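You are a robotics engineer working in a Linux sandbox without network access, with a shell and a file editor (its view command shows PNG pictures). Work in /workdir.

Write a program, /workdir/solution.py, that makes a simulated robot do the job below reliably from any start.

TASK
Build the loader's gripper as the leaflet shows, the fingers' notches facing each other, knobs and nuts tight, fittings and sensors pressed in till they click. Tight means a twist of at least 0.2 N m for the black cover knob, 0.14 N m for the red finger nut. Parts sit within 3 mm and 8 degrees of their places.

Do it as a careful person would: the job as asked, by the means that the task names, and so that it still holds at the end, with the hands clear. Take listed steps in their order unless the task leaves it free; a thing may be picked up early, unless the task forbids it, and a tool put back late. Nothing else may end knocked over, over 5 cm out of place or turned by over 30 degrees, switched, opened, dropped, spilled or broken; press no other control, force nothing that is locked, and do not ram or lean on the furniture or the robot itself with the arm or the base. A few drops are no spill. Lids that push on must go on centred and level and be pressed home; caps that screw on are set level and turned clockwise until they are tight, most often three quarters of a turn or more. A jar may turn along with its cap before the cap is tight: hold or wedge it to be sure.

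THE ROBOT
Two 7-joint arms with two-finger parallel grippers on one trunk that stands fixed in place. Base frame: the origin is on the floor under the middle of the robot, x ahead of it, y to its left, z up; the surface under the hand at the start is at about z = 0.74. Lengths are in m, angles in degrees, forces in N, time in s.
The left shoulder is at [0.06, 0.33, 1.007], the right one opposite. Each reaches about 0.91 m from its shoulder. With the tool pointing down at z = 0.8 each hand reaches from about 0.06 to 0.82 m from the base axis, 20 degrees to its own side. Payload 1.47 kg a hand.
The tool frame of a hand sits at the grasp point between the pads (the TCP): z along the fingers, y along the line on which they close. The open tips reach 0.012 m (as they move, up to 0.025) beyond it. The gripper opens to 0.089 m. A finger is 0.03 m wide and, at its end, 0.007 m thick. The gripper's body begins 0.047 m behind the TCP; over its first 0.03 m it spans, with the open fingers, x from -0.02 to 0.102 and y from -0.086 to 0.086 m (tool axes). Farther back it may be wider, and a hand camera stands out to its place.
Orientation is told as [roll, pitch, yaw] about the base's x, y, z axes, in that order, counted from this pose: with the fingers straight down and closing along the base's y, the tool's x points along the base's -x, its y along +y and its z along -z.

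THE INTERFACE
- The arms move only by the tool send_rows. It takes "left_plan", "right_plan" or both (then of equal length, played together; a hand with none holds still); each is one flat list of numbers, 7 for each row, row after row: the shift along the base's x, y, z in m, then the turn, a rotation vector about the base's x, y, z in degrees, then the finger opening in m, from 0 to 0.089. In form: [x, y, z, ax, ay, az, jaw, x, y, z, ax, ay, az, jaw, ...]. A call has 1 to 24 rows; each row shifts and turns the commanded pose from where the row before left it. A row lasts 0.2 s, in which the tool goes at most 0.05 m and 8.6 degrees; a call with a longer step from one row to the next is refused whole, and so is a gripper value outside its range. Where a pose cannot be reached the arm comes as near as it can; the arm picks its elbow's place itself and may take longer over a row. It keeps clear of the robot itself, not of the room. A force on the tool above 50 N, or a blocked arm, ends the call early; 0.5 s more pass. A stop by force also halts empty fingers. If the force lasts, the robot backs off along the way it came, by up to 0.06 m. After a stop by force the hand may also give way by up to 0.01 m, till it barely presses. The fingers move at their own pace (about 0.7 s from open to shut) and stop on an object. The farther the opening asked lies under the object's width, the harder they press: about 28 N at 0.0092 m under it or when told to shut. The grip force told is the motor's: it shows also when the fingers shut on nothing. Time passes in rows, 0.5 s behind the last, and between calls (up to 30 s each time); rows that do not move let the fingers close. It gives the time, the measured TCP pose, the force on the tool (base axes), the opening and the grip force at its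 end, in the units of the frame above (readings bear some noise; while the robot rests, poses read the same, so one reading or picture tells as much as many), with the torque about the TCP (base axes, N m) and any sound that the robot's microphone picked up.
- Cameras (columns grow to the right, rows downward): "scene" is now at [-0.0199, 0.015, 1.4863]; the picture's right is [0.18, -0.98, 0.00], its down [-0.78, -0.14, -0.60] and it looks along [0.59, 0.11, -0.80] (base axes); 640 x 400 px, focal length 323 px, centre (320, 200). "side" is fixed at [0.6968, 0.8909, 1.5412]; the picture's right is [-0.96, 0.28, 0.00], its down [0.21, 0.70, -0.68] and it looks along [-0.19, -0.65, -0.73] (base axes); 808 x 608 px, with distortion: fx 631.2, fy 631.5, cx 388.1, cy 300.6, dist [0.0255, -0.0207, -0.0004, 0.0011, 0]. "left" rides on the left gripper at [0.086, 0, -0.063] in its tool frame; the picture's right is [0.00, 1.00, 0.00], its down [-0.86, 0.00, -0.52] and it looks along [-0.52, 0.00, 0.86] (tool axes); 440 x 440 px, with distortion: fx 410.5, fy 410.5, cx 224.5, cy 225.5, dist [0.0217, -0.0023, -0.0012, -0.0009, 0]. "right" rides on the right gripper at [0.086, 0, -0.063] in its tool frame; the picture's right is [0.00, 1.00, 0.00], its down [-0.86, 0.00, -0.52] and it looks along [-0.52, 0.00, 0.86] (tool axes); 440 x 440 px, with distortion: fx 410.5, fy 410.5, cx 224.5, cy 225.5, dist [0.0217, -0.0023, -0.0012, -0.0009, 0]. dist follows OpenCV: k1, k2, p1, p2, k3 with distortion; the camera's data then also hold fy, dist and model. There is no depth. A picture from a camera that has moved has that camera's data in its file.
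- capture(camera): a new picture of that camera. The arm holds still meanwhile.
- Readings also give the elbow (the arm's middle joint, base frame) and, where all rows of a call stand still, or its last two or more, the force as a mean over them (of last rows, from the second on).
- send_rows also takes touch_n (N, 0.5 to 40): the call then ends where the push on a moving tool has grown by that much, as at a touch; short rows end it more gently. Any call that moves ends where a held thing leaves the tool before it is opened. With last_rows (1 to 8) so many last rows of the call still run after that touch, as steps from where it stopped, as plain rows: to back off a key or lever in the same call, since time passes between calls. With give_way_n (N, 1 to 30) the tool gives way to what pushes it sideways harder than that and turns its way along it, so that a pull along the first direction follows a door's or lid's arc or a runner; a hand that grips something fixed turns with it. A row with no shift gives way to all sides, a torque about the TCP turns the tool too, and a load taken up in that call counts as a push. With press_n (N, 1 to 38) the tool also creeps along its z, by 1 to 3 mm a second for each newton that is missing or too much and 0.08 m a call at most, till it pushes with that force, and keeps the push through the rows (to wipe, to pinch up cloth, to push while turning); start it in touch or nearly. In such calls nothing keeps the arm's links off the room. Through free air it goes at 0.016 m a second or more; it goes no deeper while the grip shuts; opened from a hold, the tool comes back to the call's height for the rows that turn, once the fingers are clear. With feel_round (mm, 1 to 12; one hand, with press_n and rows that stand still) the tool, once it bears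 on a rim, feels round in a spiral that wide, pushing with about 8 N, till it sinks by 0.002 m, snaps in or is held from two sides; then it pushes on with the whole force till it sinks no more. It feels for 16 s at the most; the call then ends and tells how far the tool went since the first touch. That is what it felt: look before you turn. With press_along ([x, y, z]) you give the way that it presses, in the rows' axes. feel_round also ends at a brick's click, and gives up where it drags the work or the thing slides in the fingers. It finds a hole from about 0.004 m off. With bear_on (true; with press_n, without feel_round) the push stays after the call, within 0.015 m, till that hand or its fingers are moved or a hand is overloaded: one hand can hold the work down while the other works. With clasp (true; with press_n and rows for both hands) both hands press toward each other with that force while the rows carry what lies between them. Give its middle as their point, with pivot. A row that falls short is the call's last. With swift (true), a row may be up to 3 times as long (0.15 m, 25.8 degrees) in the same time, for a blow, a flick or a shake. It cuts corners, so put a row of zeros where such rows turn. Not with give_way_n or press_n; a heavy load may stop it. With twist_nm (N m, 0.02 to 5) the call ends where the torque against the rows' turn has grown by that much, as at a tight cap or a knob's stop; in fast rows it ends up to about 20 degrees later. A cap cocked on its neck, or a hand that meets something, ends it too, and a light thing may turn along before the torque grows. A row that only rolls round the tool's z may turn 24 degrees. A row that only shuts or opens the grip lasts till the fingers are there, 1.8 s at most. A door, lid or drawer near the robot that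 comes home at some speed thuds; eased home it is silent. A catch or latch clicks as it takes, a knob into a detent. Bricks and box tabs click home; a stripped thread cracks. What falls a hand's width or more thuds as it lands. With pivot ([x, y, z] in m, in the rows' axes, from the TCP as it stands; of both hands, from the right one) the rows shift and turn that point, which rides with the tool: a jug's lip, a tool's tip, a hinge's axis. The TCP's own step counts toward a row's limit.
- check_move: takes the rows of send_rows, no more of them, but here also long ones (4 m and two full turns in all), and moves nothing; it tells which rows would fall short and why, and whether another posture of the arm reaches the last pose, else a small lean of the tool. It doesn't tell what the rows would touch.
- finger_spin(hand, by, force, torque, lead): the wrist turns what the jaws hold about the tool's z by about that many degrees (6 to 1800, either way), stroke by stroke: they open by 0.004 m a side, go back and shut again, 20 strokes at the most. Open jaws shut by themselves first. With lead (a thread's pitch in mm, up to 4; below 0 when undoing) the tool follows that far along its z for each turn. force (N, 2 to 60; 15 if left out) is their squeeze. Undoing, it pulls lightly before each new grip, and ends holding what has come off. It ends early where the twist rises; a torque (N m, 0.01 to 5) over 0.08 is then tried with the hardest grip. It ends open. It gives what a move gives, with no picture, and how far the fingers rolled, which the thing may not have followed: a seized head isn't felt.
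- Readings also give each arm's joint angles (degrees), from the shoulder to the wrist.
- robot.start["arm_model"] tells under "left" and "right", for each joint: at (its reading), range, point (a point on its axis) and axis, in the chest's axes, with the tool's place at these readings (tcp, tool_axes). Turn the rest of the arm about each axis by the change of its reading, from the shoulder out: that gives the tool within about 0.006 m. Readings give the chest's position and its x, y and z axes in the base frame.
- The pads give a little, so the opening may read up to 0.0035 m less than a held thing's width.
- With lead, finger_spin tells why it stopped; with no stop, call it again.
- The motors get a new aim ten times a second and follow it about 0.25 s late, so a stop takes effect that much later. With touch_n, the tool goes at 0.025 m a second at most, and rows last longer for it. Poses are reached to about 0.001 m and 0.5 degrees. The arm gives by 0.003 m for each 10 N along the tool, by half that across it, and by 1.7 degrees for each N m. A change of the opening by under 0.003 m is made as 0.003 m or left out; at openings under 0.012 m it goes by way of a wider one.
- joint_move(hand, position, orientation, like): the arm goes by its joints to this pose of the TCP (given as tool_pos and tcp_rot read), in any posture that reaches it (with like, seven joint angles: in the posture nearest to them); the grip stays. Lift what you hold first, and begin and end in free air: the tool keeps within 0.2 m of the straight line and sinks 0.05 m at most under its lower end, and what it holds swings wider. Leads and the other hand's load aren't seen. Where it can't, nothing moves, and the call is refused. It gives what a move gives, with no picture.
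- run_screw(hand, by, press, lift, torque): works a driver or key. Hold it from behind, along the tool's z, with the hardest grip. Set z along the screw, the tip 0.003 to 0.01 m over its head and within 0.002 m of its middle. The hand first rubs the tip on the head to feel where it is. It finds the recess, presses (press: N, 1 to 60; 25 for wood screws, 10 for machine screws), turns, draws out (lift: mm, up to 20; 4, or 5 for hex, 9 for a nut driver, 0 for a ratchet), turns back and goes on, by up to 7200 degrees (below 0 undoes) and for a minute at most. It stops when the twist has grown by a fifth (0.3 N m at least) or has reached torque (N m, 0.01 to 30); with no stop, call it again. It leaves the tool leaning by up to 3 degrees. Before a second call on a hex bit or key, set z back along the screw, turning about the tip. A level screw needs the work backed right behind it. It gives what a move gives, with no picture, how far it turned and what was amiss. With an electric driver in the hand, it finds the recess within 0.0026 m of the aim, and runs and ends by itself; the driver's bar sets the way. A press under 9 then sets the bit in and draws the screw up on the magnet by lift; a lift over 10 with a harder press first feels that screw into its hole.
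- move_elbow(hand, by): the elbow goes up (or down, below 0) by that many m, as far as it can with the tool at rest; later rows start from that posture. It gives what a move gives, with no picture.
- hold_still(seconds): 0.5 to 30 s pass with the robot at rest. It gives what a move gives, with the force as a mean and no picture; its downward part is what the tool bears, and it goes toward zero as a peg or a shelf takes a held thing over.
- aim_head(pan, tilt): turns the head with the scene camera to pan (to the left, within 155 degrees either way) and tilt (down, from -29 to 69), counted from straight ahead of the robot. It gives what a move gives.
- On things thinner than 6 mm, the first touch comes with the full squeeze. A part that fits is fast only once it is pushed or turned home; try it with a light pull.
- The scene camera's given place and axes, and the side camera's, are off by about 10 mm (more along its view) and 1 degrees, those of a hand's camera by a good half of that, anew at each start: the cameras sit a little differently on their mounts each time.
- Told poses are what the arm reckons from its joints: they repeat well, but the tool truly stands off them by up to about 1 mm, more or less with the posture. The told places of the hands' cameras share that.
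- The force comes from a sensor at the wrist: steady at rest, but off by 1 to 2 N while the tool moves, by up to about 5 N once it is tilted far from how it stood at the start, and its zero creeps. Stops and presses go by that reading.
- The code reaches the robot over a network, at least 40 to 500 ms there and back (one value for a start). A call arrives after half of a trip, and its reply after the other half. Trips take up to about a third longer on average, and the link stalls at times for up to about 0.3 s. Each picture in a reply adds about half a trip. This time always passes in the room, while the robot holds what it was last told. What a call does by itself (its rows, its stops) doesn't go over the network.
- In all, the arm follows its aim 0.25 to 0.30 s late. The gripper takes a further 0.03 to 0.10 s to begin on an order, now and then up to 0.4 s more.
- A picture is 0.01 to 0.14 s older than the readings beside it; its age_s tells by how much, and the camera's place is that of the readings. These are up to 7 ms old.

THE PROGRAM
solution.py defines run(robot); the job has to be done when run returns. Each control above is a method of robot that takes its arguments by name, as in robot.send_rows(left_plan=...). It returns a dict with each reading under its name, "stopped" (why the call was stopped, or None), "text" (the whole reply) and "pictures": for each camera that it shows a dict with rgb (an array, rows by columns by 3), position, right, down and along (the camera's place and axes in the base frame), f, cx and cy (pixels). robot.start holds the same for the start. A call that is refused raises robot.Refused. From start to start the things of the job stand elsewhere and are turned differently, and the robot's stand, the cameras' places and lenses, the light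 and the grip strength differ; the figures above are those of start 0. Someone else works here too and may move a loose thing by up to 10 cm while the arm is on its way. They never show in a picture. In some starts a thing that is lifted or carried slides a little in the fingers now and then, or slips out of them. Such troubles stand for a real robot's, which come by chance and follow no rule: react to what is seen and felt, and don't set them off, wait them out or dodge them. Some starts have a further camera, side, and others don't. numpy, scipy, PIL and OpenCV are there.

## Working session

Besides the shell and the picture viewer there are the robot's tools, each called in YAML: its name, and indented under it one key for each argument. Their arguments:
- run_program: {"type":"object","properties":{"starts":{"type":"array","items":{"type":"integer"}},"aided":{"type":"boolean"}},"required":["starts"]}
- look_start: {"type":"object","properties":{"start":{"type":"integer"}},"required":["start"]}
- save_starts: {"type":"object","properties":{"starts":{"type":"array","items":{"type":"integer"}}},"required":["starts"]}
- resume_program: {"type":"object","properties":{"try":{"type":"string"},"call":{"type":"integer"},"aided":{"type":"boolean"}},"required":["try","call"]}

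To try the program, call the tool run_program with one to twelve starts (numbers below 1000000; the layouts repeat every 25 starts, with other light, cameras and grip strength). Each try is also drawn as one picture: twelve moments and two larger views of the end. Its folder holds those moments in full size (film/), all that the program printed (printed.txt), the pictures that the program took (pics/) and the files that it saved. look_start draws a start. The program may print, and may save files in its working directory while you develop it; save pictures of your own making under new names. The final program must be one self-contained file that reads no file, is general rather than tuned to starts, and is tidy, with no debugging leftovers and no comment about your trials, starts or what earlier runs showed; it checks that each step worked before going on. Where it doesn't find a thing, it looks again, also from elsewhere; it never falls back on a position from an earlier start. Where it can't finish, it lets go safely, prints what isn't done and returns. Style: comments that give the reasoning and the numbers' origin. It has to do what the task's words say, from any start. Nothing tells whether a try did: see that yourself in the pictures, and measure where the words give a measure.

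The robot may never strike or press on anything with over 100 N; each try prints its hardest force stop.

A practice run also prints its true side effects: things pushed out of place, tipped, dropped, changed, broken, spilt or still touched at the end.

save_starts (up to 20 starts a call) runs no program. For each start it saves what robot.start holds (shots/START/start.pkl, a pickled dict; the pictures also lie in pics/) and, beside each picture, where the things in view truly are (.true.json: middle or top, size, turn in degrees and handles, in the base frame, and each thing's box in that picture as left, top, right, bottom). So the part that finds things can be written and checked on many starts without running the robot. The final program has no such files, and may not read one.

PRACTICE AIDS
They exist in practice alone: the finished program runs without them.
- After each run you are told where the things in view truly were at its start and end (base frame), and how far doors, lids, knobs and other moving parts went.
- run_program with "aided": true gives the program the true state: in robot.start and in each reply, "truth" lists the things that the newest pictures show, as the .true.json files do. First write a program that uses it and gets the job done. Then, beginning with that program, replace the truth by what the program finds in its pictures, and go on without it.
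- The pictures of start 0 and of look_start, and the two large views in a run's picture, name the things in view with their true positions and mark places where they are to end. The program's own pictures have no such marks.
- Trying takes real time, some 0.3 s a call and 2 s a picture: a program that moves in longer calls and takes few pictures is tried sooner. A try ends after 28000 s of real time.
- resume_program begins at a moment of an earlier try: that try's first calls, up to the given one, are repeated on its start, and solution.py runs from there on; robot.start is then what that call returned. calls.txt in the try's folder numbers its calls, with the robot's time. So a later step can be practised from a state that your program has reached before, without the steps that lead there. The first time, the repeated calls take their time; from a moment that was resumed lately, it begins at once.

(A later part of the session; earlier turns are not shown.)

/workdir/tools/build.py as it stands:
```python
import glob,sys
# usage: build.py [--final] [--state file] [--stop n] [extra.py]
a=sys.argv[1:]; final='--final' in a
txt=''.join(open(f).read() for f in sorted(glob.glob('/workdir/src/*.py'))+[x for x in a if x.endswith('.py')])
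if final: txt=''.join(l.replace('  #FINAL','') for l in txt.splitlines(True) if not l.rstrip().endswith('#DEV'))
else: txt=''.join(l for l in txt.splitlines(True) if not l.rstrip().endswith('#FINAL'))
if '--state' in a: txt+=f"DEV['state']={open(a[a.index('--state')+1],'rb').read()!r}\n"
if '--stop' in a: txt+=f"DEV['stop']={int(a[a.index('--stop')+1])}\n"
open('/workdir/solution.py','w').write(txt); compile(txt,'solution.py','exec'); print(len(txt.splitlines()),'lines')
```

View /workdir/runs/044_start173/film.png

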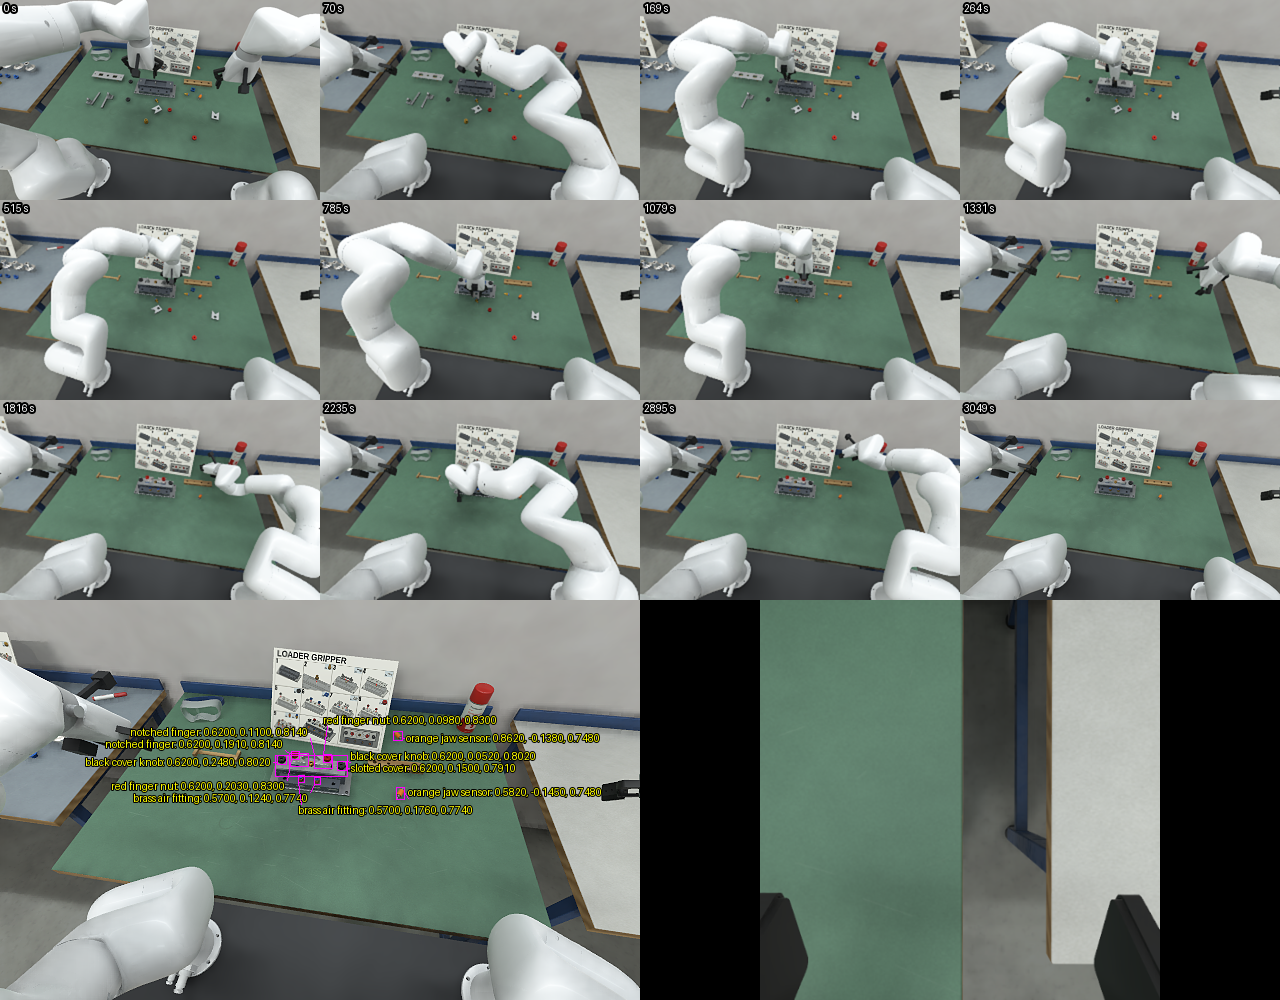

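```bash
cd /workdir; ls runs/044_start173/pics | grep png | sort -n | awk -F_ '$1>900 && $1<1250' | tr '\n' ' '; cat tools/dev.py; cat src/05_dev.py
```

```text
904_left.png 927_right.png 931_right.png 935_right.png 943_right.png 946_right.png 950_right.png 964_right.png 972_right.png 978_right.png 983_right.png 996_right.png 999_right.png 1004_right.png 1007_right.png 1012_right.png 1015_right.png 1020_right.png 1023_right.png 1028_right.png 1031_right.png 1037_right.png 1040_right.png 1069_right.png 1071_right.png 1076_right.png 1079_right.png 1085_right.png 1089_right.png 1103_right.png 1106_right.png 1111_right.png 1114_right.png 1119_right.png 1122_right.png 1127_right.png 1130_right.png 1135_right.png 1138_right.png 1143_right.png 1146_right.png 1175_right.png 1177_right.png 1182_right.png 1185_right.png 1191_right.png 1195_right.png 1208_right.png 1211_right.png 1217_right.png 1220_right.png 1225_right.png 1228_right.png 1233_right.png 1236_right.png 1241_right.png 1244_right.png 1249_right.png import glob, json, sys, os, pickle, time
for _f in sorted(glob.glob('/workdir/src/*.py')): exec(compile(''.join('\n' if l.rstrip().endswith('#FINAL') else l for l in open(_f)),_f,'exec'),globals())
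sys.path.insert(0,'/workdir/tools')
from mont import mont
np.set_printoptions(precision=3,suppress=True,linewidth=200)
def loadpic(p):
    d=json.load(open(p[:-4]+'.json')); d['rgb']=cv2.imread(p)[:,:,::-1].copy(); return d
def draw(view,items,k=2,crop=None):
    im=cv2.resize(view.rgb[:,:,::-1],None,fx=k,fy=k,interpolation=cv2.INTER_CUBIC); al=[]
    for shape,T,*o in items:
        px=visible_edges(view,shape,T,*o)[2]; al.append(px)
        for u in px: cv2.circle(im,tuple(np.round(((u+.5)*k-.5)*8).astype(int)),6,(255,0,255),-1,cv2.LINE_AA,3)
    if crop:
        c=((np.concatenate(al).min(0)+np.concatenate(al).max(0))/2*k).astype(int)
        im=cv2.getRectSubPix(im,(crop,crop),(float(c[0]),float(c[1])))
    return im
def measure(views,make,dims,T,free=(0,1,5),fixed=(),mount=None,reaches=(8,6,4,3,2,1.5,1.5,1.5),intr=False,others=(),quiet=False):
    """joint fit of dims, pose and (optionally) the mount"""
    names=[k for k in dims if k not in fixed]; dims=dict(dims); counts=[]; oc=Shape.count
    def build(d,rec):
        it=iter(counts)
        if rec: counts.clear()
        def cnt(self,l):
            if rec: counts.append(oc(self,l)); return counts[-1]
            return next(it)
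        Shape.count=cnt; s=make(type('D',(),d)); Shape.count=oc; return s
    for reach in reaches:
        s0=build(dims,1); ds=[build({**dims,k:dims[k]+.01},0) for k in names]; Js=[];rs=[];ws=[]
        for v in views:
            if mount is not None: v.pose=v.told@mount
            seen,P,px,n=visible_edges(v,s0,T,others); off,w=find_edges(v,px,n,reach); eye=apply(inverse(T),v.eye); cols=[]
            for s in ds: cols.append(v.project(apply(T,s.edges(eye)[0][seen])))
            for i in free: cols.append(v.project(apply(nudged(T,np.eye(6)[i]*.01),P)))
            if mount is not None:
                for i in range(6): cols.append(v.project(apply(T,P),nudged(v.pose,np.eye(6)[i]*.01)))
                if intr: cols.append(px+(px-v.centre)*1e-4)
            Js.append(np.array([((c-px)*n).sum(1)*100 for c in cols]).T); rs.append(off); ws.append(w)
        J=np.concatenate(Js);r=np.concatenate(rs);w0=np.concatenate(ws); x=np.zeros(J.shape[1])
        for it in range(8):
            w=w0/(1+((r-J@x)/(reach*.3))**2); x=np.linalg.solve(J.T@(J*w[:,None])+.3*np.eye(len(x)),J.T@(w*r))
        for k,d in zip(names,x): dims[k]+=d
        six=np.zeros(6); six[list(free)]=x[len(names):len(names)+len(free)]; T=nudged(T,six)
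        if mount is not None:
            mount=nudged(mount,x[len(names)+len(free):][:6])
            if intr:
                for v in views: v.focal=v.focal*(1+x[-1]*.01)
    if not quiet:
        print({k:round(float(v),2) for k,v in dims.items()}); print('pose',T[:3,3]*1000,round(yaw_of(T),2),'rms',np.sqrt((w*(r-J@x)**2).sum()/w.sum()).round(2))
        if mount is not None: print('mount',mount[:3,3]*1000,turn_vector(mount[:3,:3]),views[0].focal)
    return dims,T,mount,build(dims,1)
def fingers_open(v):
    m=np.zeros((440,440),np.uint8); cv2.fillPoly(m,[np.array([[0,295],[45,295],[75,380],[60,440],[0,440]]),np.array([[440,295],[400,295],[368,380],[385,440],[440,440]])],1); v.blocked=m>0; return v
def run_views(d,nums=None):
    out=[]; f=open(d+'/views.pkl','rb'); recs=[]
    while True:
        try: recs.append(pickle.load(f))
        except EOFError: break
    files=sorted([p for p in glob.glob(d+'/pics/*.png') if ('_left' in p or '_right' in p) and '/000_' not in p],key=lambda p:int(os.path.basename(p).split('_')[0]))
    for r,p in zip(recs,files[len(files)-len(recs):] if len(files)>len(recs) else files):
        if nums is not None and r['n'] not in nums: continue
        v=View(loadpic(p),r['mount'],r['tool'],r['width']); v.rec=r; v.file=p; v.number=r['n']; out.append(v)
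    return out
PAL=dict(mat=(0,90,0),grey=(128,128,128),light=(255,255,255),dark=(60,0,60),wood=(60,110,150),red=(0,0,255),orange=(0,128,255),brass=(0,255,255),blue=(255,80,0))
def labels(m):
    im=np.zeros(m['mat'].shape+(3,),np.uint8)
    for k,c in PAL.items(): im[m[k]]=c
    return im
def load_state(f):
    st=pickle.loads(__import__('zlib').decompress(open(f,'rb').read())); kinds={k.name:k for k in globals().values() if isinstance(k,Kind)}
    sc=Scene(st['things'][0][1]); sc.relief=st['relief']/1000
    for name,T,merit,fixed,i in st['things'][1:]:
        t=Thing(kinds[name],T,merit); t.fixed=fixed; t.step=i; sc.things.append(t)
    return sc,st
NAMES={'brass pinion':'pinion','slotted cover':'cover','rack slide':'rack','blue riser block':'riser','notched finger':'notched finger','black cover knob':'knob','red finger nut':'nut','brass air fitting':'fitting','orange jaw sensor':'sensor'}
KINDS={k.name:k for k in list(globals().values()) if isinstance(k,Kind)}
def run_fits(d):
    f=open(d+'/fits.pkl','rb'); out={}
    while True:
        try: n,k,T=pickle.load(f); out.setdefault(n,[]).append((KINDS[k],T))
        except EOFError: return out
def show(d,nums,cols=3,k=1.0,out='v/a.png',plain=False):
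    vs={v.number:v for v in run_views(d,nums)}; F=run_fits(d); ims=[]
    for n in nums:
        fs=[] if plain else F.get(n,[])
        im=draw(vs[n],[(a.shape,T,[(b.shape,U) for b,U in fs if b is not a]) for a,T in fs],k) if fs else cv2.resize(vs[n].rgb[:,:,::-1],None,fx=k,fy=k,interpolation=cv2.INTER_CUBIC)
        cv2.putText(im,str(n),(4,16),0,.6,(0,255,255),1); ims.append(im)
    while len(ims)%cols: ims.append(ims[0]*0)
    cv2.imwrite(out,np.vstack([np.hstack(ims[i:i+cols]) for i in range(0,len(ims),cols)]))
import numpy as np, pickle, time, os  #DEV
_LOG = []  #DEV
def log(*a):  #DEV
    if not _LOG: _LOG.append(open('log.txt', 'a') if not os.path.exists('/workdir/src') or os.getcwd() != '/workdir' else __import__('sys').stdout)  #DEV
    with np.printoptions(precision=4, suppress=True, linewidth=250): _LOG[0].write(' '.join(f'{v:.4g}' if isinstance(v, float) else str(v) for v in a) + '\n'); _LOG[0].flush()  #DEV
def log_reply(arm, n, options):  #DEV
    r = arm.reply; known = ('left_', 'right_', 'chest', 'head', 't:', 'left joints', 'right joints')  #DEV
    extra = [l[:110] for l in r['text'].split('\n') if not l.startswith(known)]  #DEV
    log(f"    #{getattr(arm.robot, '_n', 0)} t={r['t']} {arm.hand[0]} {n} {options if len(options) else ''}", (arm.tool[:3, 3] * 1000).round(1), r[arm.hand + '_tcp_rot'], 'e', ((arm.tool - arm.aim)[:3, 3] * 1000).round(1), 'F', arm.force, 'Mz', arm.moment[2], 'w', arm.width, arm.joints.round().astype(int), *extra)  #DEV
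def log_view(arm, view):  #DEV
    view.number = getattr(arm.robot, '_n', 0); log(f"    #{view.number} pic {arm.hand}")  #DEV
    with open('views.pkl', 'ab') as f: pickle.dump(dict(n=view.number, hand=arm.hand, tool=arm.tool, width=arm.width, mount=arm.mount, told=view.told), f)  #DEV
def log_fit(view, kind, T):  #DEV
    with open('fits.pkl', 'ab') as f: pickle.dump((view.number, kind.name, T), f)  #DEV
def log_hunt(scene, views, lost, reach):  #DEV
    with open('hunts.pkl', 'ab') as f: pickle.dump(dict(kind=lost.kind.name, last=lost.pose, reach=reach, views=[(v.number, v.pose) for v in views], things=[(t.kind.name, t.pose, t.fixed) for t in scene.things]), f)  #DEV
DEV = dict(state=None, stop=None, skip=())  #DEV
def dev_save(job, step):  #DEV
    call = DEV.get('offset', 0) + getattr(job.robot, '_n', 1) - 1; log(f"STEP {job.steps.index(step)} {step.name} at #{getattr(job.robot, '_n', 0)} call {call} real {time.time() - _T0:.0f}")  #DEV
    sc = job.scene; st = dict(call=call, arms=[dict(pairs=a.pairs, offset=a.offset, mount=a.mount, aim=a.aim, jaw=a.jaw, tool=a.tool, joints=a.joints, kin=vars(a.kinematics)) for a in job.arms], relief=np.round(sc.relief * 1000).astype(np.int16),  #DEV
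        things=[(t.kind.name, t.pose, t.merit, t.fixed, [s.thing for s in job.steps].index(t) if t in [s.thing for s in job.steps] else -1) for t in sc.things])  #DEV
    open(f"state{job.steps.index(step)}.z", 'wb').write(__import__('zlib').compress(pickle.dumps(st)))  #DEV
    return DEV['stop'] == job.steps.index(step)  #DEV
def dev_restore(job):  #DEV
    if not DEV['state']: return False  #DEV
    st = pickle.loads(__import__('zlib').decompress(DEV['state'])); kinds = {k.name: k for k in globals().values() if isinstance(k, Kind)}  #DEV
    DEV['offset'] = st.get('call', 303)  #DEV
    for a, d in zip(job.arms, st['arms']): a.mount, a.aim, a.jaw = d['mount'], d['aim'], d['jaw']; vars(a.kinematics).update(d['kin']); a.offset = d.get('offset', a.offset); a.pairs = d.get('pairs', [])  #DEV
    sc = job.scene = Scene(st['things'][0][1]); sc.relief = st['relief'] / 1000  #DEV
    for name, T, merit, fixed, i in st['things'][1:]:  #DEV
        t = Thing(kinds[name], T, merit); t.fixed = fixed; sc.things.append(t)  #DEV
        if i >= 0: job.steps[i].thing = t; job.steps[i].alike = inverse(job.steps[i].place(sc)) @ T if not job.steps[i].parent and t.kind is not RACK else np.eye(4)  #DEV
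    return True  #DEV
_T0 = time.time()  #DEV
```

```bash
cd /workdir && cat src/50_scene.py
```

```text
# --------------------------------------------------------------------------
# What is where, and what room there is for the hand
# --------------------------------------------------------------------------

TABLE = 0.74  # the level that the task gives; the calibration refines it
MAP_CORNER, MAP_SIZE, CELL = np.array([0.1, -0.9]), (720, 1200), 1.5 * MM
COARSE = 3  # cells of the map to one cell of the relief
RELIEF_LEVELS = np.array([0, 10, 20, 30, 45, 60, 80, 100, 125, 150, 180, 210, 240, 270]) * MM
TALLEST = 0.29  # the leaflet, an A3 sheet that leans back
ILL_FAME = 8  # a cost that outweighs the usual drawbacks of a grasp


def box_points(box, step):
    """Points on the faces of a box."""
    spans = [np.linspace(a, b, int(abs(b - a) / step) + 2) for a, b in np.transpose(box)]
    grid = np.stack(np.meshgrid(*spans, indexing="ij"), -1)
    faces = np.ones(grid.shape[:3], bool)
    faces[1:-1, 1:-1, 1:-1] = False
    return grid[faces]


@functools.cache
def hand_points(narrow, wide):
    """Tool-frame points on the fingers as they move between two openings, and on the rest of the hand.

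    The boxes (mm) enclose the hand as pictures of it show it.
    """
    fingers = [box_points(box, 3.5 * MM) for width in {narrow, wide} for box in finger_boxes(width)]
    tip, knuckle = tip_reach(narrow) / MM, wide / MM / 2 + 50
    boxes = [((-16, -knuckle, tip - 95), (16, knuckle, tip - 58)),
             ((-24, -52, -75), (24, 52, -44)), ((-38, -52, -155), (38, 52, -72)),  # the gripper's body
             ((-57, -18, -120), (-33, 18, -80)),  # its plug
             ((30, -15, -100), (110, 15, -55)),  # the camera on its bracket
             ((-50, -50, -290), (50, 50, -160))]  # the wrist
    return np.concatenate(fingers), np.concatenate([box_points(np.array(box) * MM, 14 * MM) for box in boxes])


def cells_of(points):
    index = ((points[..., :2] - MAP_CORNER) / CELL).astype(int)
    return np.clip(index[..., 0], 0, MAP_SIZE[0] - 1), np.clip(index[..., 1], 0, MAP_SIZE[1] - 1)


class Heights:
    """A height map, widened by three margins: for fingertips, for the hand, and for travel."""

    def __init__(self, heights, floor):
        self.exact = cv2.morphologyEx(heights, cv2.MORPH_CLOSE, np.ones((3, 3), np.uint8))  # fills gaps in the skins
        self.tight, self.loose, wide = (cv2.dilate(self.exact, disc(n)) for n in (1, 6, 12))
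        self.wide = np.maximum(wide, np.float32(floor))

    @staticmethod
    def gaps(heights, poses, points):
        """For each pose, how far the points stay above the map."""
        poses, gaps = np.asarray(poses, np.float32), [np.zeros(0)]
        for first in range(0, len(poses), 500):
            placed = apply_each(poses[first:first + 500], points.astype(np.float32))
            gaps.append((placed[..., 2] - heights[cells_of(placed)]).min(1))
        return np.concatenate(gaps)

    def safe_levels(self, path, points):
        """Heights along a path of tool poses that keep the points 12 mm over everything."""
        moves = np.linalg.norm(np.diff(path[:, :2, 3], axis=0), axis=1)
        swings = 0.1 * np.linalg.norm(np.diff(path[:, :3, 0], axis=0), axis=1)  # of the camera, 0.1 m out
        run = np.cumsum(np.r_[0, moves + swings])
        # The ends may lie close beside something tall, which the arm then need not rise over.
        at_ends = np.minimum(run, run[-1] - run) < 0.03
        gaps = self.gaps(self.wide, path, points)
        gaps[at_ends] = np.maximum(gaps[at_ends], self.gaps(self.tight, path[at_ends], points) - 0.05)
        needed = path[:, 2, 3] + 0.012 - gaps
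        needed[[0, -1]] = np.maximum(needed, path[:, 2, 3])[[0, -1]]
        # One rise and one descent; the arm cuts corners, so neither is steeper than 45 degrees.
        levels = np.minimum(np.maximum.accumulate(needed), np.maximum.accumulate(needed[::-1])[::-1])
        return (levels - np.abs(run[:, None] - run)).max(1)

    def crowding(self, tools, narrow, wide):
        """0 where the hand has room, 1 where the fingers come near something, infinite where it collides."""
        fingers, rest = hand_points(narrow, wide)
        fits = (self.gaps(self.tight, tools, fingers) > 0.5 * MM) & (self.gaps(self.loose, tools, rest) > 4 * MM)
        return np.where(fits, self.gaps(self.loose, tools, fingers) < 0, np.inf)

    def room(self, level):
        """A map of the distance to the nearest thing that stands on the mat."""
        return cv2.distanceTransform((self.tight < level + MM).astype(np.uint8), cv2.DIST_L2, 5) * CELL


class Thing:
    def __init__(self, kind, pose, merit=1.0, fixed=False, tumbled=False):
        self.kind, self.pose, self.merit = kind, pose, merit
        self.fixed = fixed  # part of the bench or of the assembly
        self.tumbled = tumbled  # not in its usual rest on the mat
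        self.shape = kind.tumbled_shape if tumbled else kind.shape

    @property
    def middle(self):
        return apply(self.pose, self.kind.middle)

    @property
    def round(self):
        """Whether it looks the same in any yaw."""
        return self.kind.rests[0].period == 0 and abs(self.pose[2, 2]) > 0.99

    def same_as(self, other):
        return self.kind is other.kind and np.linalg.norm(other.middle - self.middle) < 0.8 * self.kind.radius

    def whole_in(self, view):
        return view.shows(view.project(apply(self.pose, self.kind.skin))).mean() > 0.9


class Scene:
    """Known things, and a relief of whatever else hides the mat."""

    def __init__(self, body):
        self.body = Thing(BODY, body, fixed=True)
        self.level = body[2, 3]
        self.things = [self.body]
        self.lost = None  # a part that is out of hand, as a Thing at the pose last known
        self.misses = []  # tool poses at which a grasp has failed
        index = np.indices((MAP_SIZE[0] // COARSE, MAP_SIZE[1] // COARSE)).reshape(2, -1).T
        self.ground = MAP_CORNER + (index + 0.5) * CELL * COARSE
        self.relief = np.full(len(self.ground), TALLEST)

    def loose(self, kind=None):
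        return [thing for thing in self.things if not thing.fixed and kind in (None, thing.kind)]

    def forget(self, thing):
        self.things = [other for other in self.things if other is not thing]
        self.lost = None if self.lost is thing else self.lost

    def ill_fame(self, tool):
        """An extra cost for a tool pose like one at which the fingers have failed."""
        return ILL_FAME * sum(np.less(apart(tool, miss), (0.01, 8)).all() for miss in self.misses)

    def solids(self, without=(), error=np.eye(4)):
        return [(thing.kind.shape, error @ thing.pose) for thing in self.things if thing.fixed and thing not in without]

    def heights(self, without=None):
        relief = self.relief.astype(np.float32).reshape(MAP_SIZE[0] // COARSE, -1)
        relief = cv2.medianBlur(relief, 3)  # scratches and grain are no obstacles
        ahead, aside = np.moveaxis(self.ground.reshape(*relief.shape, 2) - self.body.pose[:2, 3], -1, 0)
        # Tall things stand in a row behind the body. What hides the mat elsewhere is a part
        # (55 mm at the most), or lies past the table's edge.
        relief[ahead < 0.11] = relief[ahead < 0.11].clip(0, 0.055)
        # The leaflet, straight behind the body, leans back by 0.14 m over its height of 0.28 m.
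        foot = np.maximum.accumulate(np.where(relief == 0, ahead, -1), 0)
        slope = ndimage.maximum_filter1d(2.2 * (ahead - foot), 13, 1)
        behind = (ahead >= 0.11) & (np.abs(aside) < 0.35)
        relief[behind] = np.minimum(relief, slope)[behind]
        heights = np.kron(relief, np.ones((COARSE, COARSE), np.float32)) + np.float32(self.level)
        for thing in self.things:
            if thing is not without:
                points = apply(thing.pose, thing.kind.skin)
                np.maximum.at(heights, cells_of(points), points[:, 2].astype(np.float32))
        # Someone may shift a loose part unseen, so travel stays over the tallest of them everywhere.
        tops = [apply(thing.pose, thing.kind.skin)[:, 2].max() for thing in self.loose()]
        floor = min(max(tops, default=self.level), self.level + 0.055)
        # A part that has not been found yet may lie on top of the assembly, which is 0.1 m high.
        return Heights(heights, self.level + 0.13 if self.lost and self.lost not in self.things else floor)

    def carve(self, view):
        """The space between the camera and the mat, or a known thing, is free of anything else."""
        clear = view.masks["mat"].copy()
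        for thing in self.things:
            clear |= silhouette(view, thing.kind, thing.pose, 5)
        for height in RELIEF_LEVELS[RELIEF_LEVELS < view.eye[2] - self.level - 0.1]:
            cells = np.flatnonzero(self.relief > height)
            pixels = view.project(np.c_[self.ground[cells], np.full(len(cells), self.level + height)])
            shown = view.shows(pixels)
            u, v = np.round(pixels[shown]).astype(int).T
            self.relief[cells[shown][clear[v, u]]] = height

    def backdrop(self, view, known=False):
        """The pixels of the leaflet and the floor. No part is over 60 mm wide, so that is
        whatever holds an 80 mm disc and is neither mat nor known."""
        radius = 0.04 * view.focal[0] / (view.eye[2] - self.level)
        core = cv2.distanceTransform((~(view.masks["mat"] | known)).astype(np.uint8), cv2.DIST_L2, 5) > radius
        return ndimage.distance_transform_edt(~core) < radius if core.any() else core

    def detect(self, view, kinds):
        """The things of these kinds that lie on the mat in this view."""
        ignored = self.backdrop(view)
        for thing in self.things:
            if thing.fixed or thing.kind not in kinds:
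                ignored |= silhouette(view, thing.kind, thing.pose, 2)
        found = []
        while kinds:  # another pass finds things that touch one of their own colour
            seen = []
            for kind in kinds:
                for score, rest, T in Finder(view, kind, self.level, ignored).candidates():
                    if score > 0.3:
                        slack = (5, 5, 0, 0, 0, 10 * (rest.period > 0))
                        T = fit(view, kind.shape, T, pose(apply(T, kind.middle)), slack, 3 * MM, self.solids())
                        seen.append(Thing(kind, T, score * support_of(view, kind.shape, T, self.solids())[0]))
                        log("      seen", kind.name, seen[-1].middle * 1000, yaw_of(T), score, seen[-1].merit)  #DEV
            kinds = set()
            for thing in sorted(seen, key=lambda thing: -thing.merit):
                own = silhouette(view, thing.kind, thing.pose, 0)
                if thing.merit > 0.2 and (own & ignored).sum() < 0.4 * own.sum():
                    found.append(thing)
                    kinds.add(thing.kind)
                    ignored |= grown(own, 3)
        return found

    def refit(self, view, thing):
        """The support and pose of a loose thing that is known to within a few millimetres."""
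        shape, others = thing.shape, self.solids([thing])
        T = fit(view, shape, thing.pose, pose(thing.middle), (3, 3, 0, 0, 0, 0 if thing.round else 4), 3 * MM, others)
        return support_of(view, shape, T, others)[0], T

    def notice(self, view, kinds=LOOSE_KINDS, newer=True):
        """Updates the things from a view that looks down; returns those taken over from it.

        A thing seen whole in a `newer` view replaces its old record; else the clearer sight wins.
        """
        found = self.detect(view, kinds)
        outlines = [(thing, silhouette(view, thing.kind, thing.pose, 2)) for thing in found]
        for thing in self.loose() if newer else ():
            if thing.whole_in(view) and not any(thing.same_as(other) for other in found):
                support, T = self.refit(view, thing)  # glare may bleach a part, but its edges stay
                if support > 0.6:
                    found.append(Thing(thing.kind, T, thing.merit))
                    continue
            own = silhouette(view, thing.kind, thing.pose, 0) & ~view.blocked
            taken = np.any([view.masks["mat"]] + [mask for other, mask in outlines if not thing.same_as(other)], 0)
            if own.sum() > 100 and taken[own].mean() > 0.75:
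                self.things.remove(thing)  # the mat or something else shows there now
        for thing in found:
            twins = [other for other in self.loose() if thing.same_as(other)]
            if newer and thing.whole_in(view) or all(thing.merit > other.merit for other in twins):
                self.things = [other for other in self.things if other not in twins] + [thing]
        return [thing for thing in found if thing in self.things]

    def reckoning_error(self, view, spot, held=()):
        """Where the view shows the body, against where it is known to be: the arm's error around a spot."""
        others = self.solids([self.body]) + list(held)
        seen = fit(view, BODY.shape, self.body.pose, pose(spot), (1, 1, 0.7, 0.15, 0.15, 0.2), 2.5 * MM, others)
        error = seen @ inverse(self.body.pose)  #DEV
        log("    error", (apply(error, spot) - spot) * 1000, turn_vector(error[:3, :3]), support_of(view, BODY.shape, seen, others))  #DEV
        log_fit(view, BODY, seen)  #DEV
        return seen @ inverse(self.body.pose)

    def strays(self, view, kind):
        """Spots where the view shows enough of a kind's colour that no known thing accounts for."""
        stray = view.masks[kind.main_colour] & ~view.blocked
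        for thing in self.things:
            stray &= ~silhouette(view, thing.kind, thing.pose, 4)
        _, _, stats, centres = cv2.connectedComponentsWithStats(stray.astype(np.uint8))
        areas = stats[1:, cv2.CC_STAT_AREA] * ((view.eye[2] - self.level) / view.focal[0] / kind.radius) ** 2
        return [view.on_level(centre, self.level + 0.01)[0] for centre in centres[1:][(areas > 0.3) & (areas < 3)]]


def body_sighting(view, T):
    """The support and pose of the body near T, in a view whose camera may be 30 mm off in any direction."""
    middle = pose(apply(T, BODY.middle))
    starts = [(*shift / MM, 0, 0, 0) for shift in slides(view, BODY.shape, T, 0.035, np.arange(-30, 31, 5) * MM)]
    return best_fit(view, BODY.shape, T, middle, (10, 10, 10, 2, 2, 2), 4 * MM, starts)


def find_body(view):
    """The support and pose of the likeliest body in a view that looks down; the camera may be uncalibrated."""
    best = (0.0, None)
    for score, _, T in Finder(view, BODY, TABLE, np.zeros_like(view.blocked)).candidates():
        if score > 0.3:
            # Its outline is the same either way round; its edges tell the two apart.
            frame = pose(apply(T, BODY.middle))
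            support, T = max((body_sighting(view, nudged(frame, (0, 0, 0, 0, 0, yaw)) @ inverse(frame) @ T)
                              for yaw in (0, 180)), key=lambda entry: entry[0])
            log("      body", T[:3, 3] * 1000, yaw_of(T), score, support)  #DEV
            best = max(best, (support * score ** 0.5, T), key=lambda entry: entry[0])
    return best


def calibrate(sightings, body):
    """The body's pose and each camera's mount that best explain the sightings.

    A sighting is (hand, told camera pose, pose of the body in the camera's frame).
    """
    corners = box_corners(BODY.shape.bounds())

    def unpack(x):
        return nudged(body, (*x[:3], 0, 0, x[3])), {hand: nudged(np.eye(4), x[4 + 6 * i:10 + 6 * i])
                                                  for i, hand in enumerate(HANDS)}

    def misfit(x):
        T, mounts = unpack(x)
        errors = [(apply(told @ mounts[hand] @ seen, corners) - apply(T, corners)).ravel() / MM
                  for hand, told, seen in sightings]
        # Height is the weakest direction, so it leans on the table's given level.
        return np.concatenate(errors + [[5 * (T[2, 3] - TABLE) / MM], 0.02 * x[4:]])

    x = optimize.least_squares(misfit, np.zeros(16), loss="soft_l1").x
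    log("calibration", x, "rms", misfit(x)[:-13].reshape(-1, 24).std(1))  #DEV
    return unpack(x)
```

```bash
cd /workdir && python3 - <<'E'
import cv2,numpy as np
d='runs/044_start173/pics/'
ns=[972,978,983,996,999,1004,1007,1012,1015]
ims=[cv2.imread(d+f'{n}_right.png') for n in ns]
for n,i in zip(ns,ims): cv2.putText(i,str(n),(4,16),0,.6,(0,255,255),1)
cv2.imwrite('v/a.png',np.vstack([np.hstack(ims[i:i+3]) for i in (0,3,6)]))
E
python3 tools/build.py && grep -c log_reply solution.py
```

```text
2631 lines
2
```

View /workdir/v/a.png

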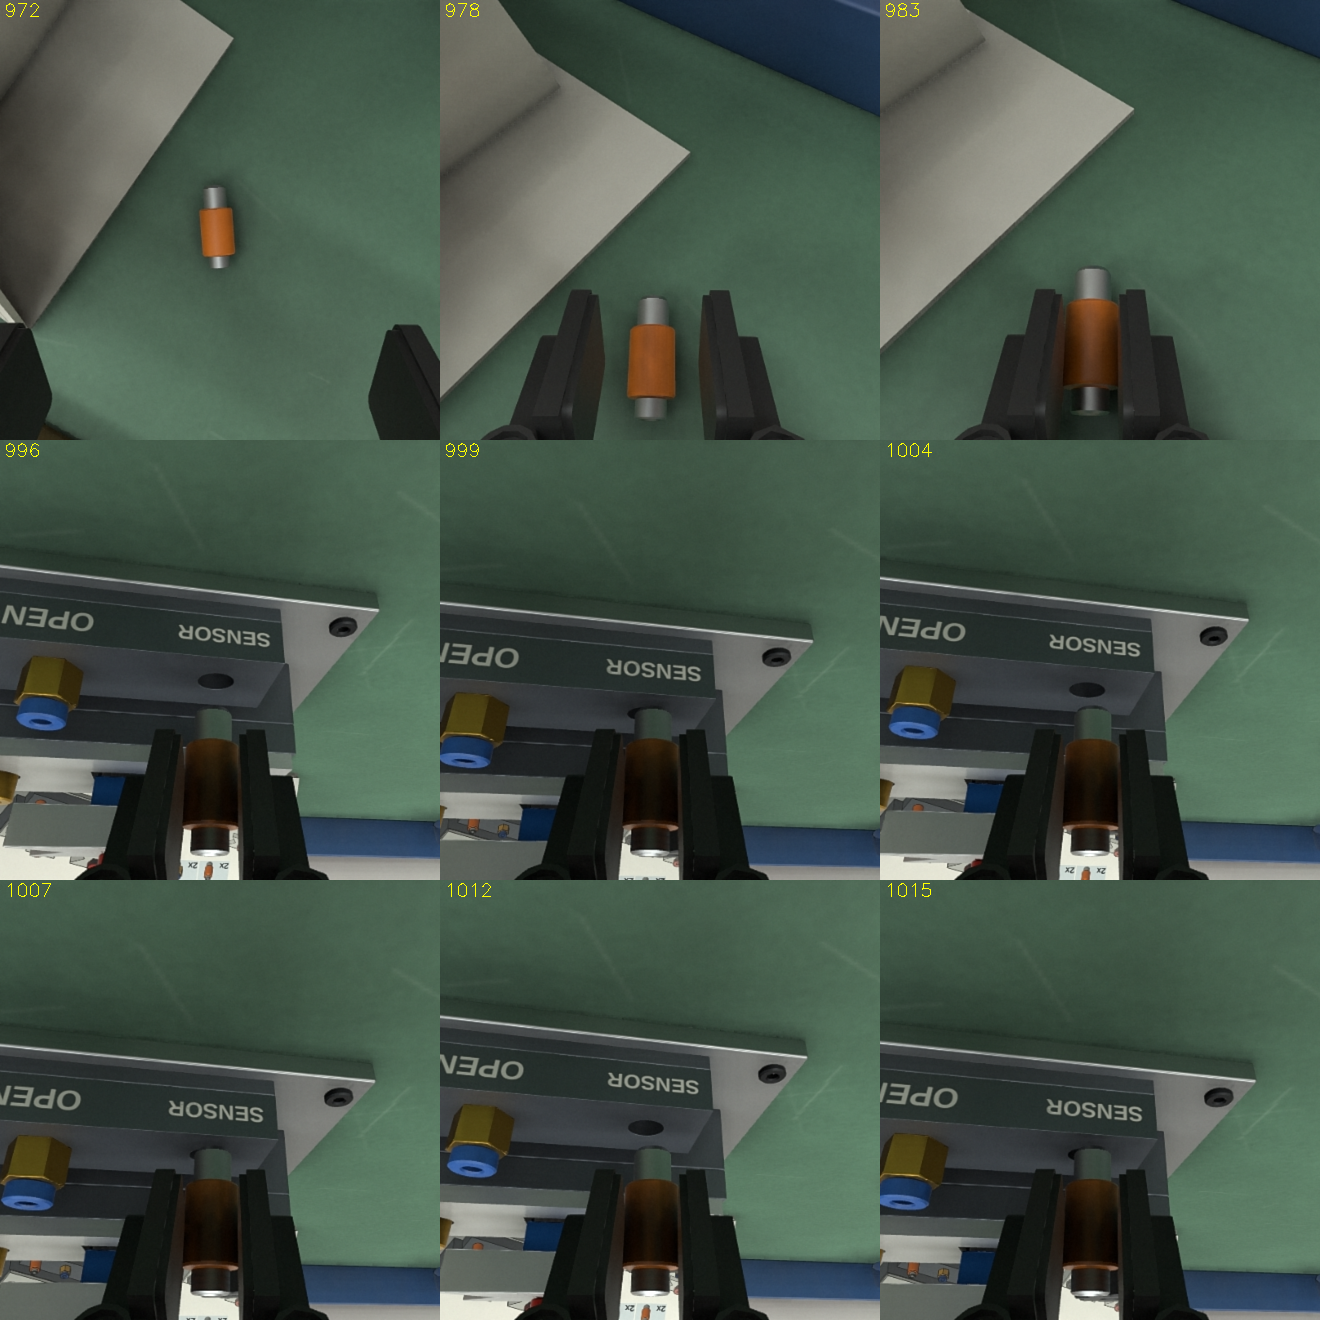

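run_program:
  starts: [173,176]

```text
start 173: the program ran to its end; ended at 1908 s after 1077 calls; force stops 0; side effects: none; picture: runs/045_start173/film.png
truly, at the start (base frame, m): brass pinion middle [0.352, 0.16, 0.754], turned 65.0 degrees; slotted cover middle [0.669, 0.507, 0.757], turned -92.0 degrees; rack slide middle [0.456, 0.431, 0.767], turned -1.0 degrees; blue riser block middle [0.777, -0.269, 0.746], turned 110.0 degrees; notched finger middle [0.441, 0.114, 0.747], turned -49.0 degrees; rack slide middle [0.47, 0.532, 0.767], turned 173.0 degrees; blue riser block middle [0.635, -0.098, 0.746], turned -104.0 degrees; notched finger middle [0.45, -0.229, 0.747], turned 171.0 degrees; black cover knob middle [0.489, 0.307, 0.748], turned -115.0 degrees; red finger nut middle [0.449, 0.037, 0.748], turned 151.0 degrees; brass air fitting middle [0.507, 0.126, 0.748], turned 126.0 degrees; orange jaw sensor middle [0.582, -0.145, 0.748], turned -23.0 degrees; black cover knob middle [0.644, 0.333, 0.748], turned 3.0 degrees; red finger nut middle [0.295, -0.111, 0.748], turned 105.0 degrees; brass air fitting middle [0.588, -0.059, 0.748], turned -6.0 degrees; orange jaw sensor middle [0.86, -0.137, 0.748], turned 34.0 degrees
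truly, at the end (base frame, m): brass pinion middle [0.619, 0.15, 0.79], turned 81.0 degrees; slotted cover middle [0.62, 0.15, 0.791], turned 90.0 degrees; rack slide middle [0.62, 0.135, 0.803], turned -90.0 degrees; blue riser block middle [0.62, 0.098, 0.801], turned -179.0 degrees; notched finger middle [0.62, 0.191, 0.814], turned 90.0 degrees; rack slide middle [0.62, 0.166, 0.803], turned 90.0 degrees; blue riser block middle [0.62, 0.203, 0.801], turned 180.0 degrees; notched finger middle [0.62, 0.11, 0.814], turned -89.0 degrees; black cover knob middle [0.62, 0.052, 0.802], turned 174.0 degrees; red finger nut middle [0.62, 0.203, 0.83], turned 175.0 degrees; brass air fitting middle [0.57, 0.124, 0.774], turned 90.0 degrees; orange jaw sensor middle [0.57, 0.23, 0.78], turned -140.0 degrees; black cover knob middle [0.62, 0.248, 0.802], turned -103.0 degrees; red finger nut middle [0.62, 0.098, 0.83], turned 158.0 degrees; brass air fitting middle [0.57, 0.176, 0.774], turned 91.0 degrees; orange jaw sensor middle [0.57, 0.07, 0.78], turned 155.0 degrees
Trouble: the left sensor does not go in
Trouble: the left sensor does not go in
Trouble: the sensor slipped out of the fingers
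The gripper is built.

start 176: the program ran to its end; ended at 1938 s after 1052 calls; force stops 0; side effects: none; picture: runs/045_start176/film.png
truly, at the start (base frame, m): brass pinion middle [0.691, -0.054, 0.754], turned 49.0 degrees; slotted cover middle [0.705, 0.227, 0.757], turned -81.0 degrees; rack slide middle [0.435, 0.022, 0.767], turned 13.0 degrees; blue riser block middle [0.776, -0.085, 0.746], turned 70.0 degrees; notched finger middle [0.767, -0.144, 0.747], turned 21.0 degrees; rack slide middle [0.532, 0.254, 0.767], turned -54.0 degrees; blue riser block middle [0.498, -0.064, 0.746], turned 48.0 degrees; notched finger middle [0.564, -0.327, 0.747], turned -159.0 degrees; black cover knob middle [0.391, 0.14, 0.748], turned -133.0 degrees; red finger nut middle [0.442, -0.119, 0.748], turned 84.0 degrees; brass air fitting middle [0.541, -0.244, 0.748], turned -142.0 degrees; orange jaw sensor middle [0.447, -0.292, 0.748], turned 55.0 degrees; black cover knob middle [0.692, 0.07, 0.748], turned 96.0 degrees; red finger nut middle [0.699, -0.118, 0.748], turned 154.0 degrees; brass air fitting middle [0.638, -0.306, 0.748], turned 31.0 degrees; orange jaw sensor middle [0.494, -0.12, 0.748], turned 162.0 degrees
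truly, at the end (base frame, m): brass pinion middle [0.62, -0.05, 0.79], turned 51.0 degrees; slotted cover middle [0.619, -0.05, 0.791], turned -90.0 degrees; rack slide middle [0.62, -0.065, 0.803], turned -91.0 degrees; blue riser block middle [0.62, -0.102, 0.801], turned 180.0 degrees; notched finger middle [0.62, -0.008, 0.814], turned 90.0 degrees; rack slide middle [0.62, -0.034, 0.803], turned 90.0 degrees; blue riser block middle [0.62, 0.003, 0.801], turned 0.0 degrees; notched finger middle [0.62, -0.09, 0.814], turned -90.0 degrees; black cover knob middle [0.62, 0.048, 0.802], turned -147.0 degrees; red finger nut middle [0.62, 0.003, 0.83], turned 93.0 degrees; brass air fitting middle [0.57, -0.024, 0.774], turned 89.0 degrees; orange jaw sensor middle [0.57, 0.03, 0.78], turned 168.0 degrees; black cover knob middle [0.62, -0.148, 0.802], turned 144.0 degrees; red finger nut middle [0.62, -0.102, 0.83], turned 154.0 degrees; brass air fitting middle [0.57, -0.076, 0.774], turned 89.0 degrees; orange jaw sensor middle [0.57, -0.13, 0.78], turned -156.0 degrees
Trouble: the knob is no longer where it was seen
Trouble: the knob slipped out of the fingers
The gripper is built.
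```

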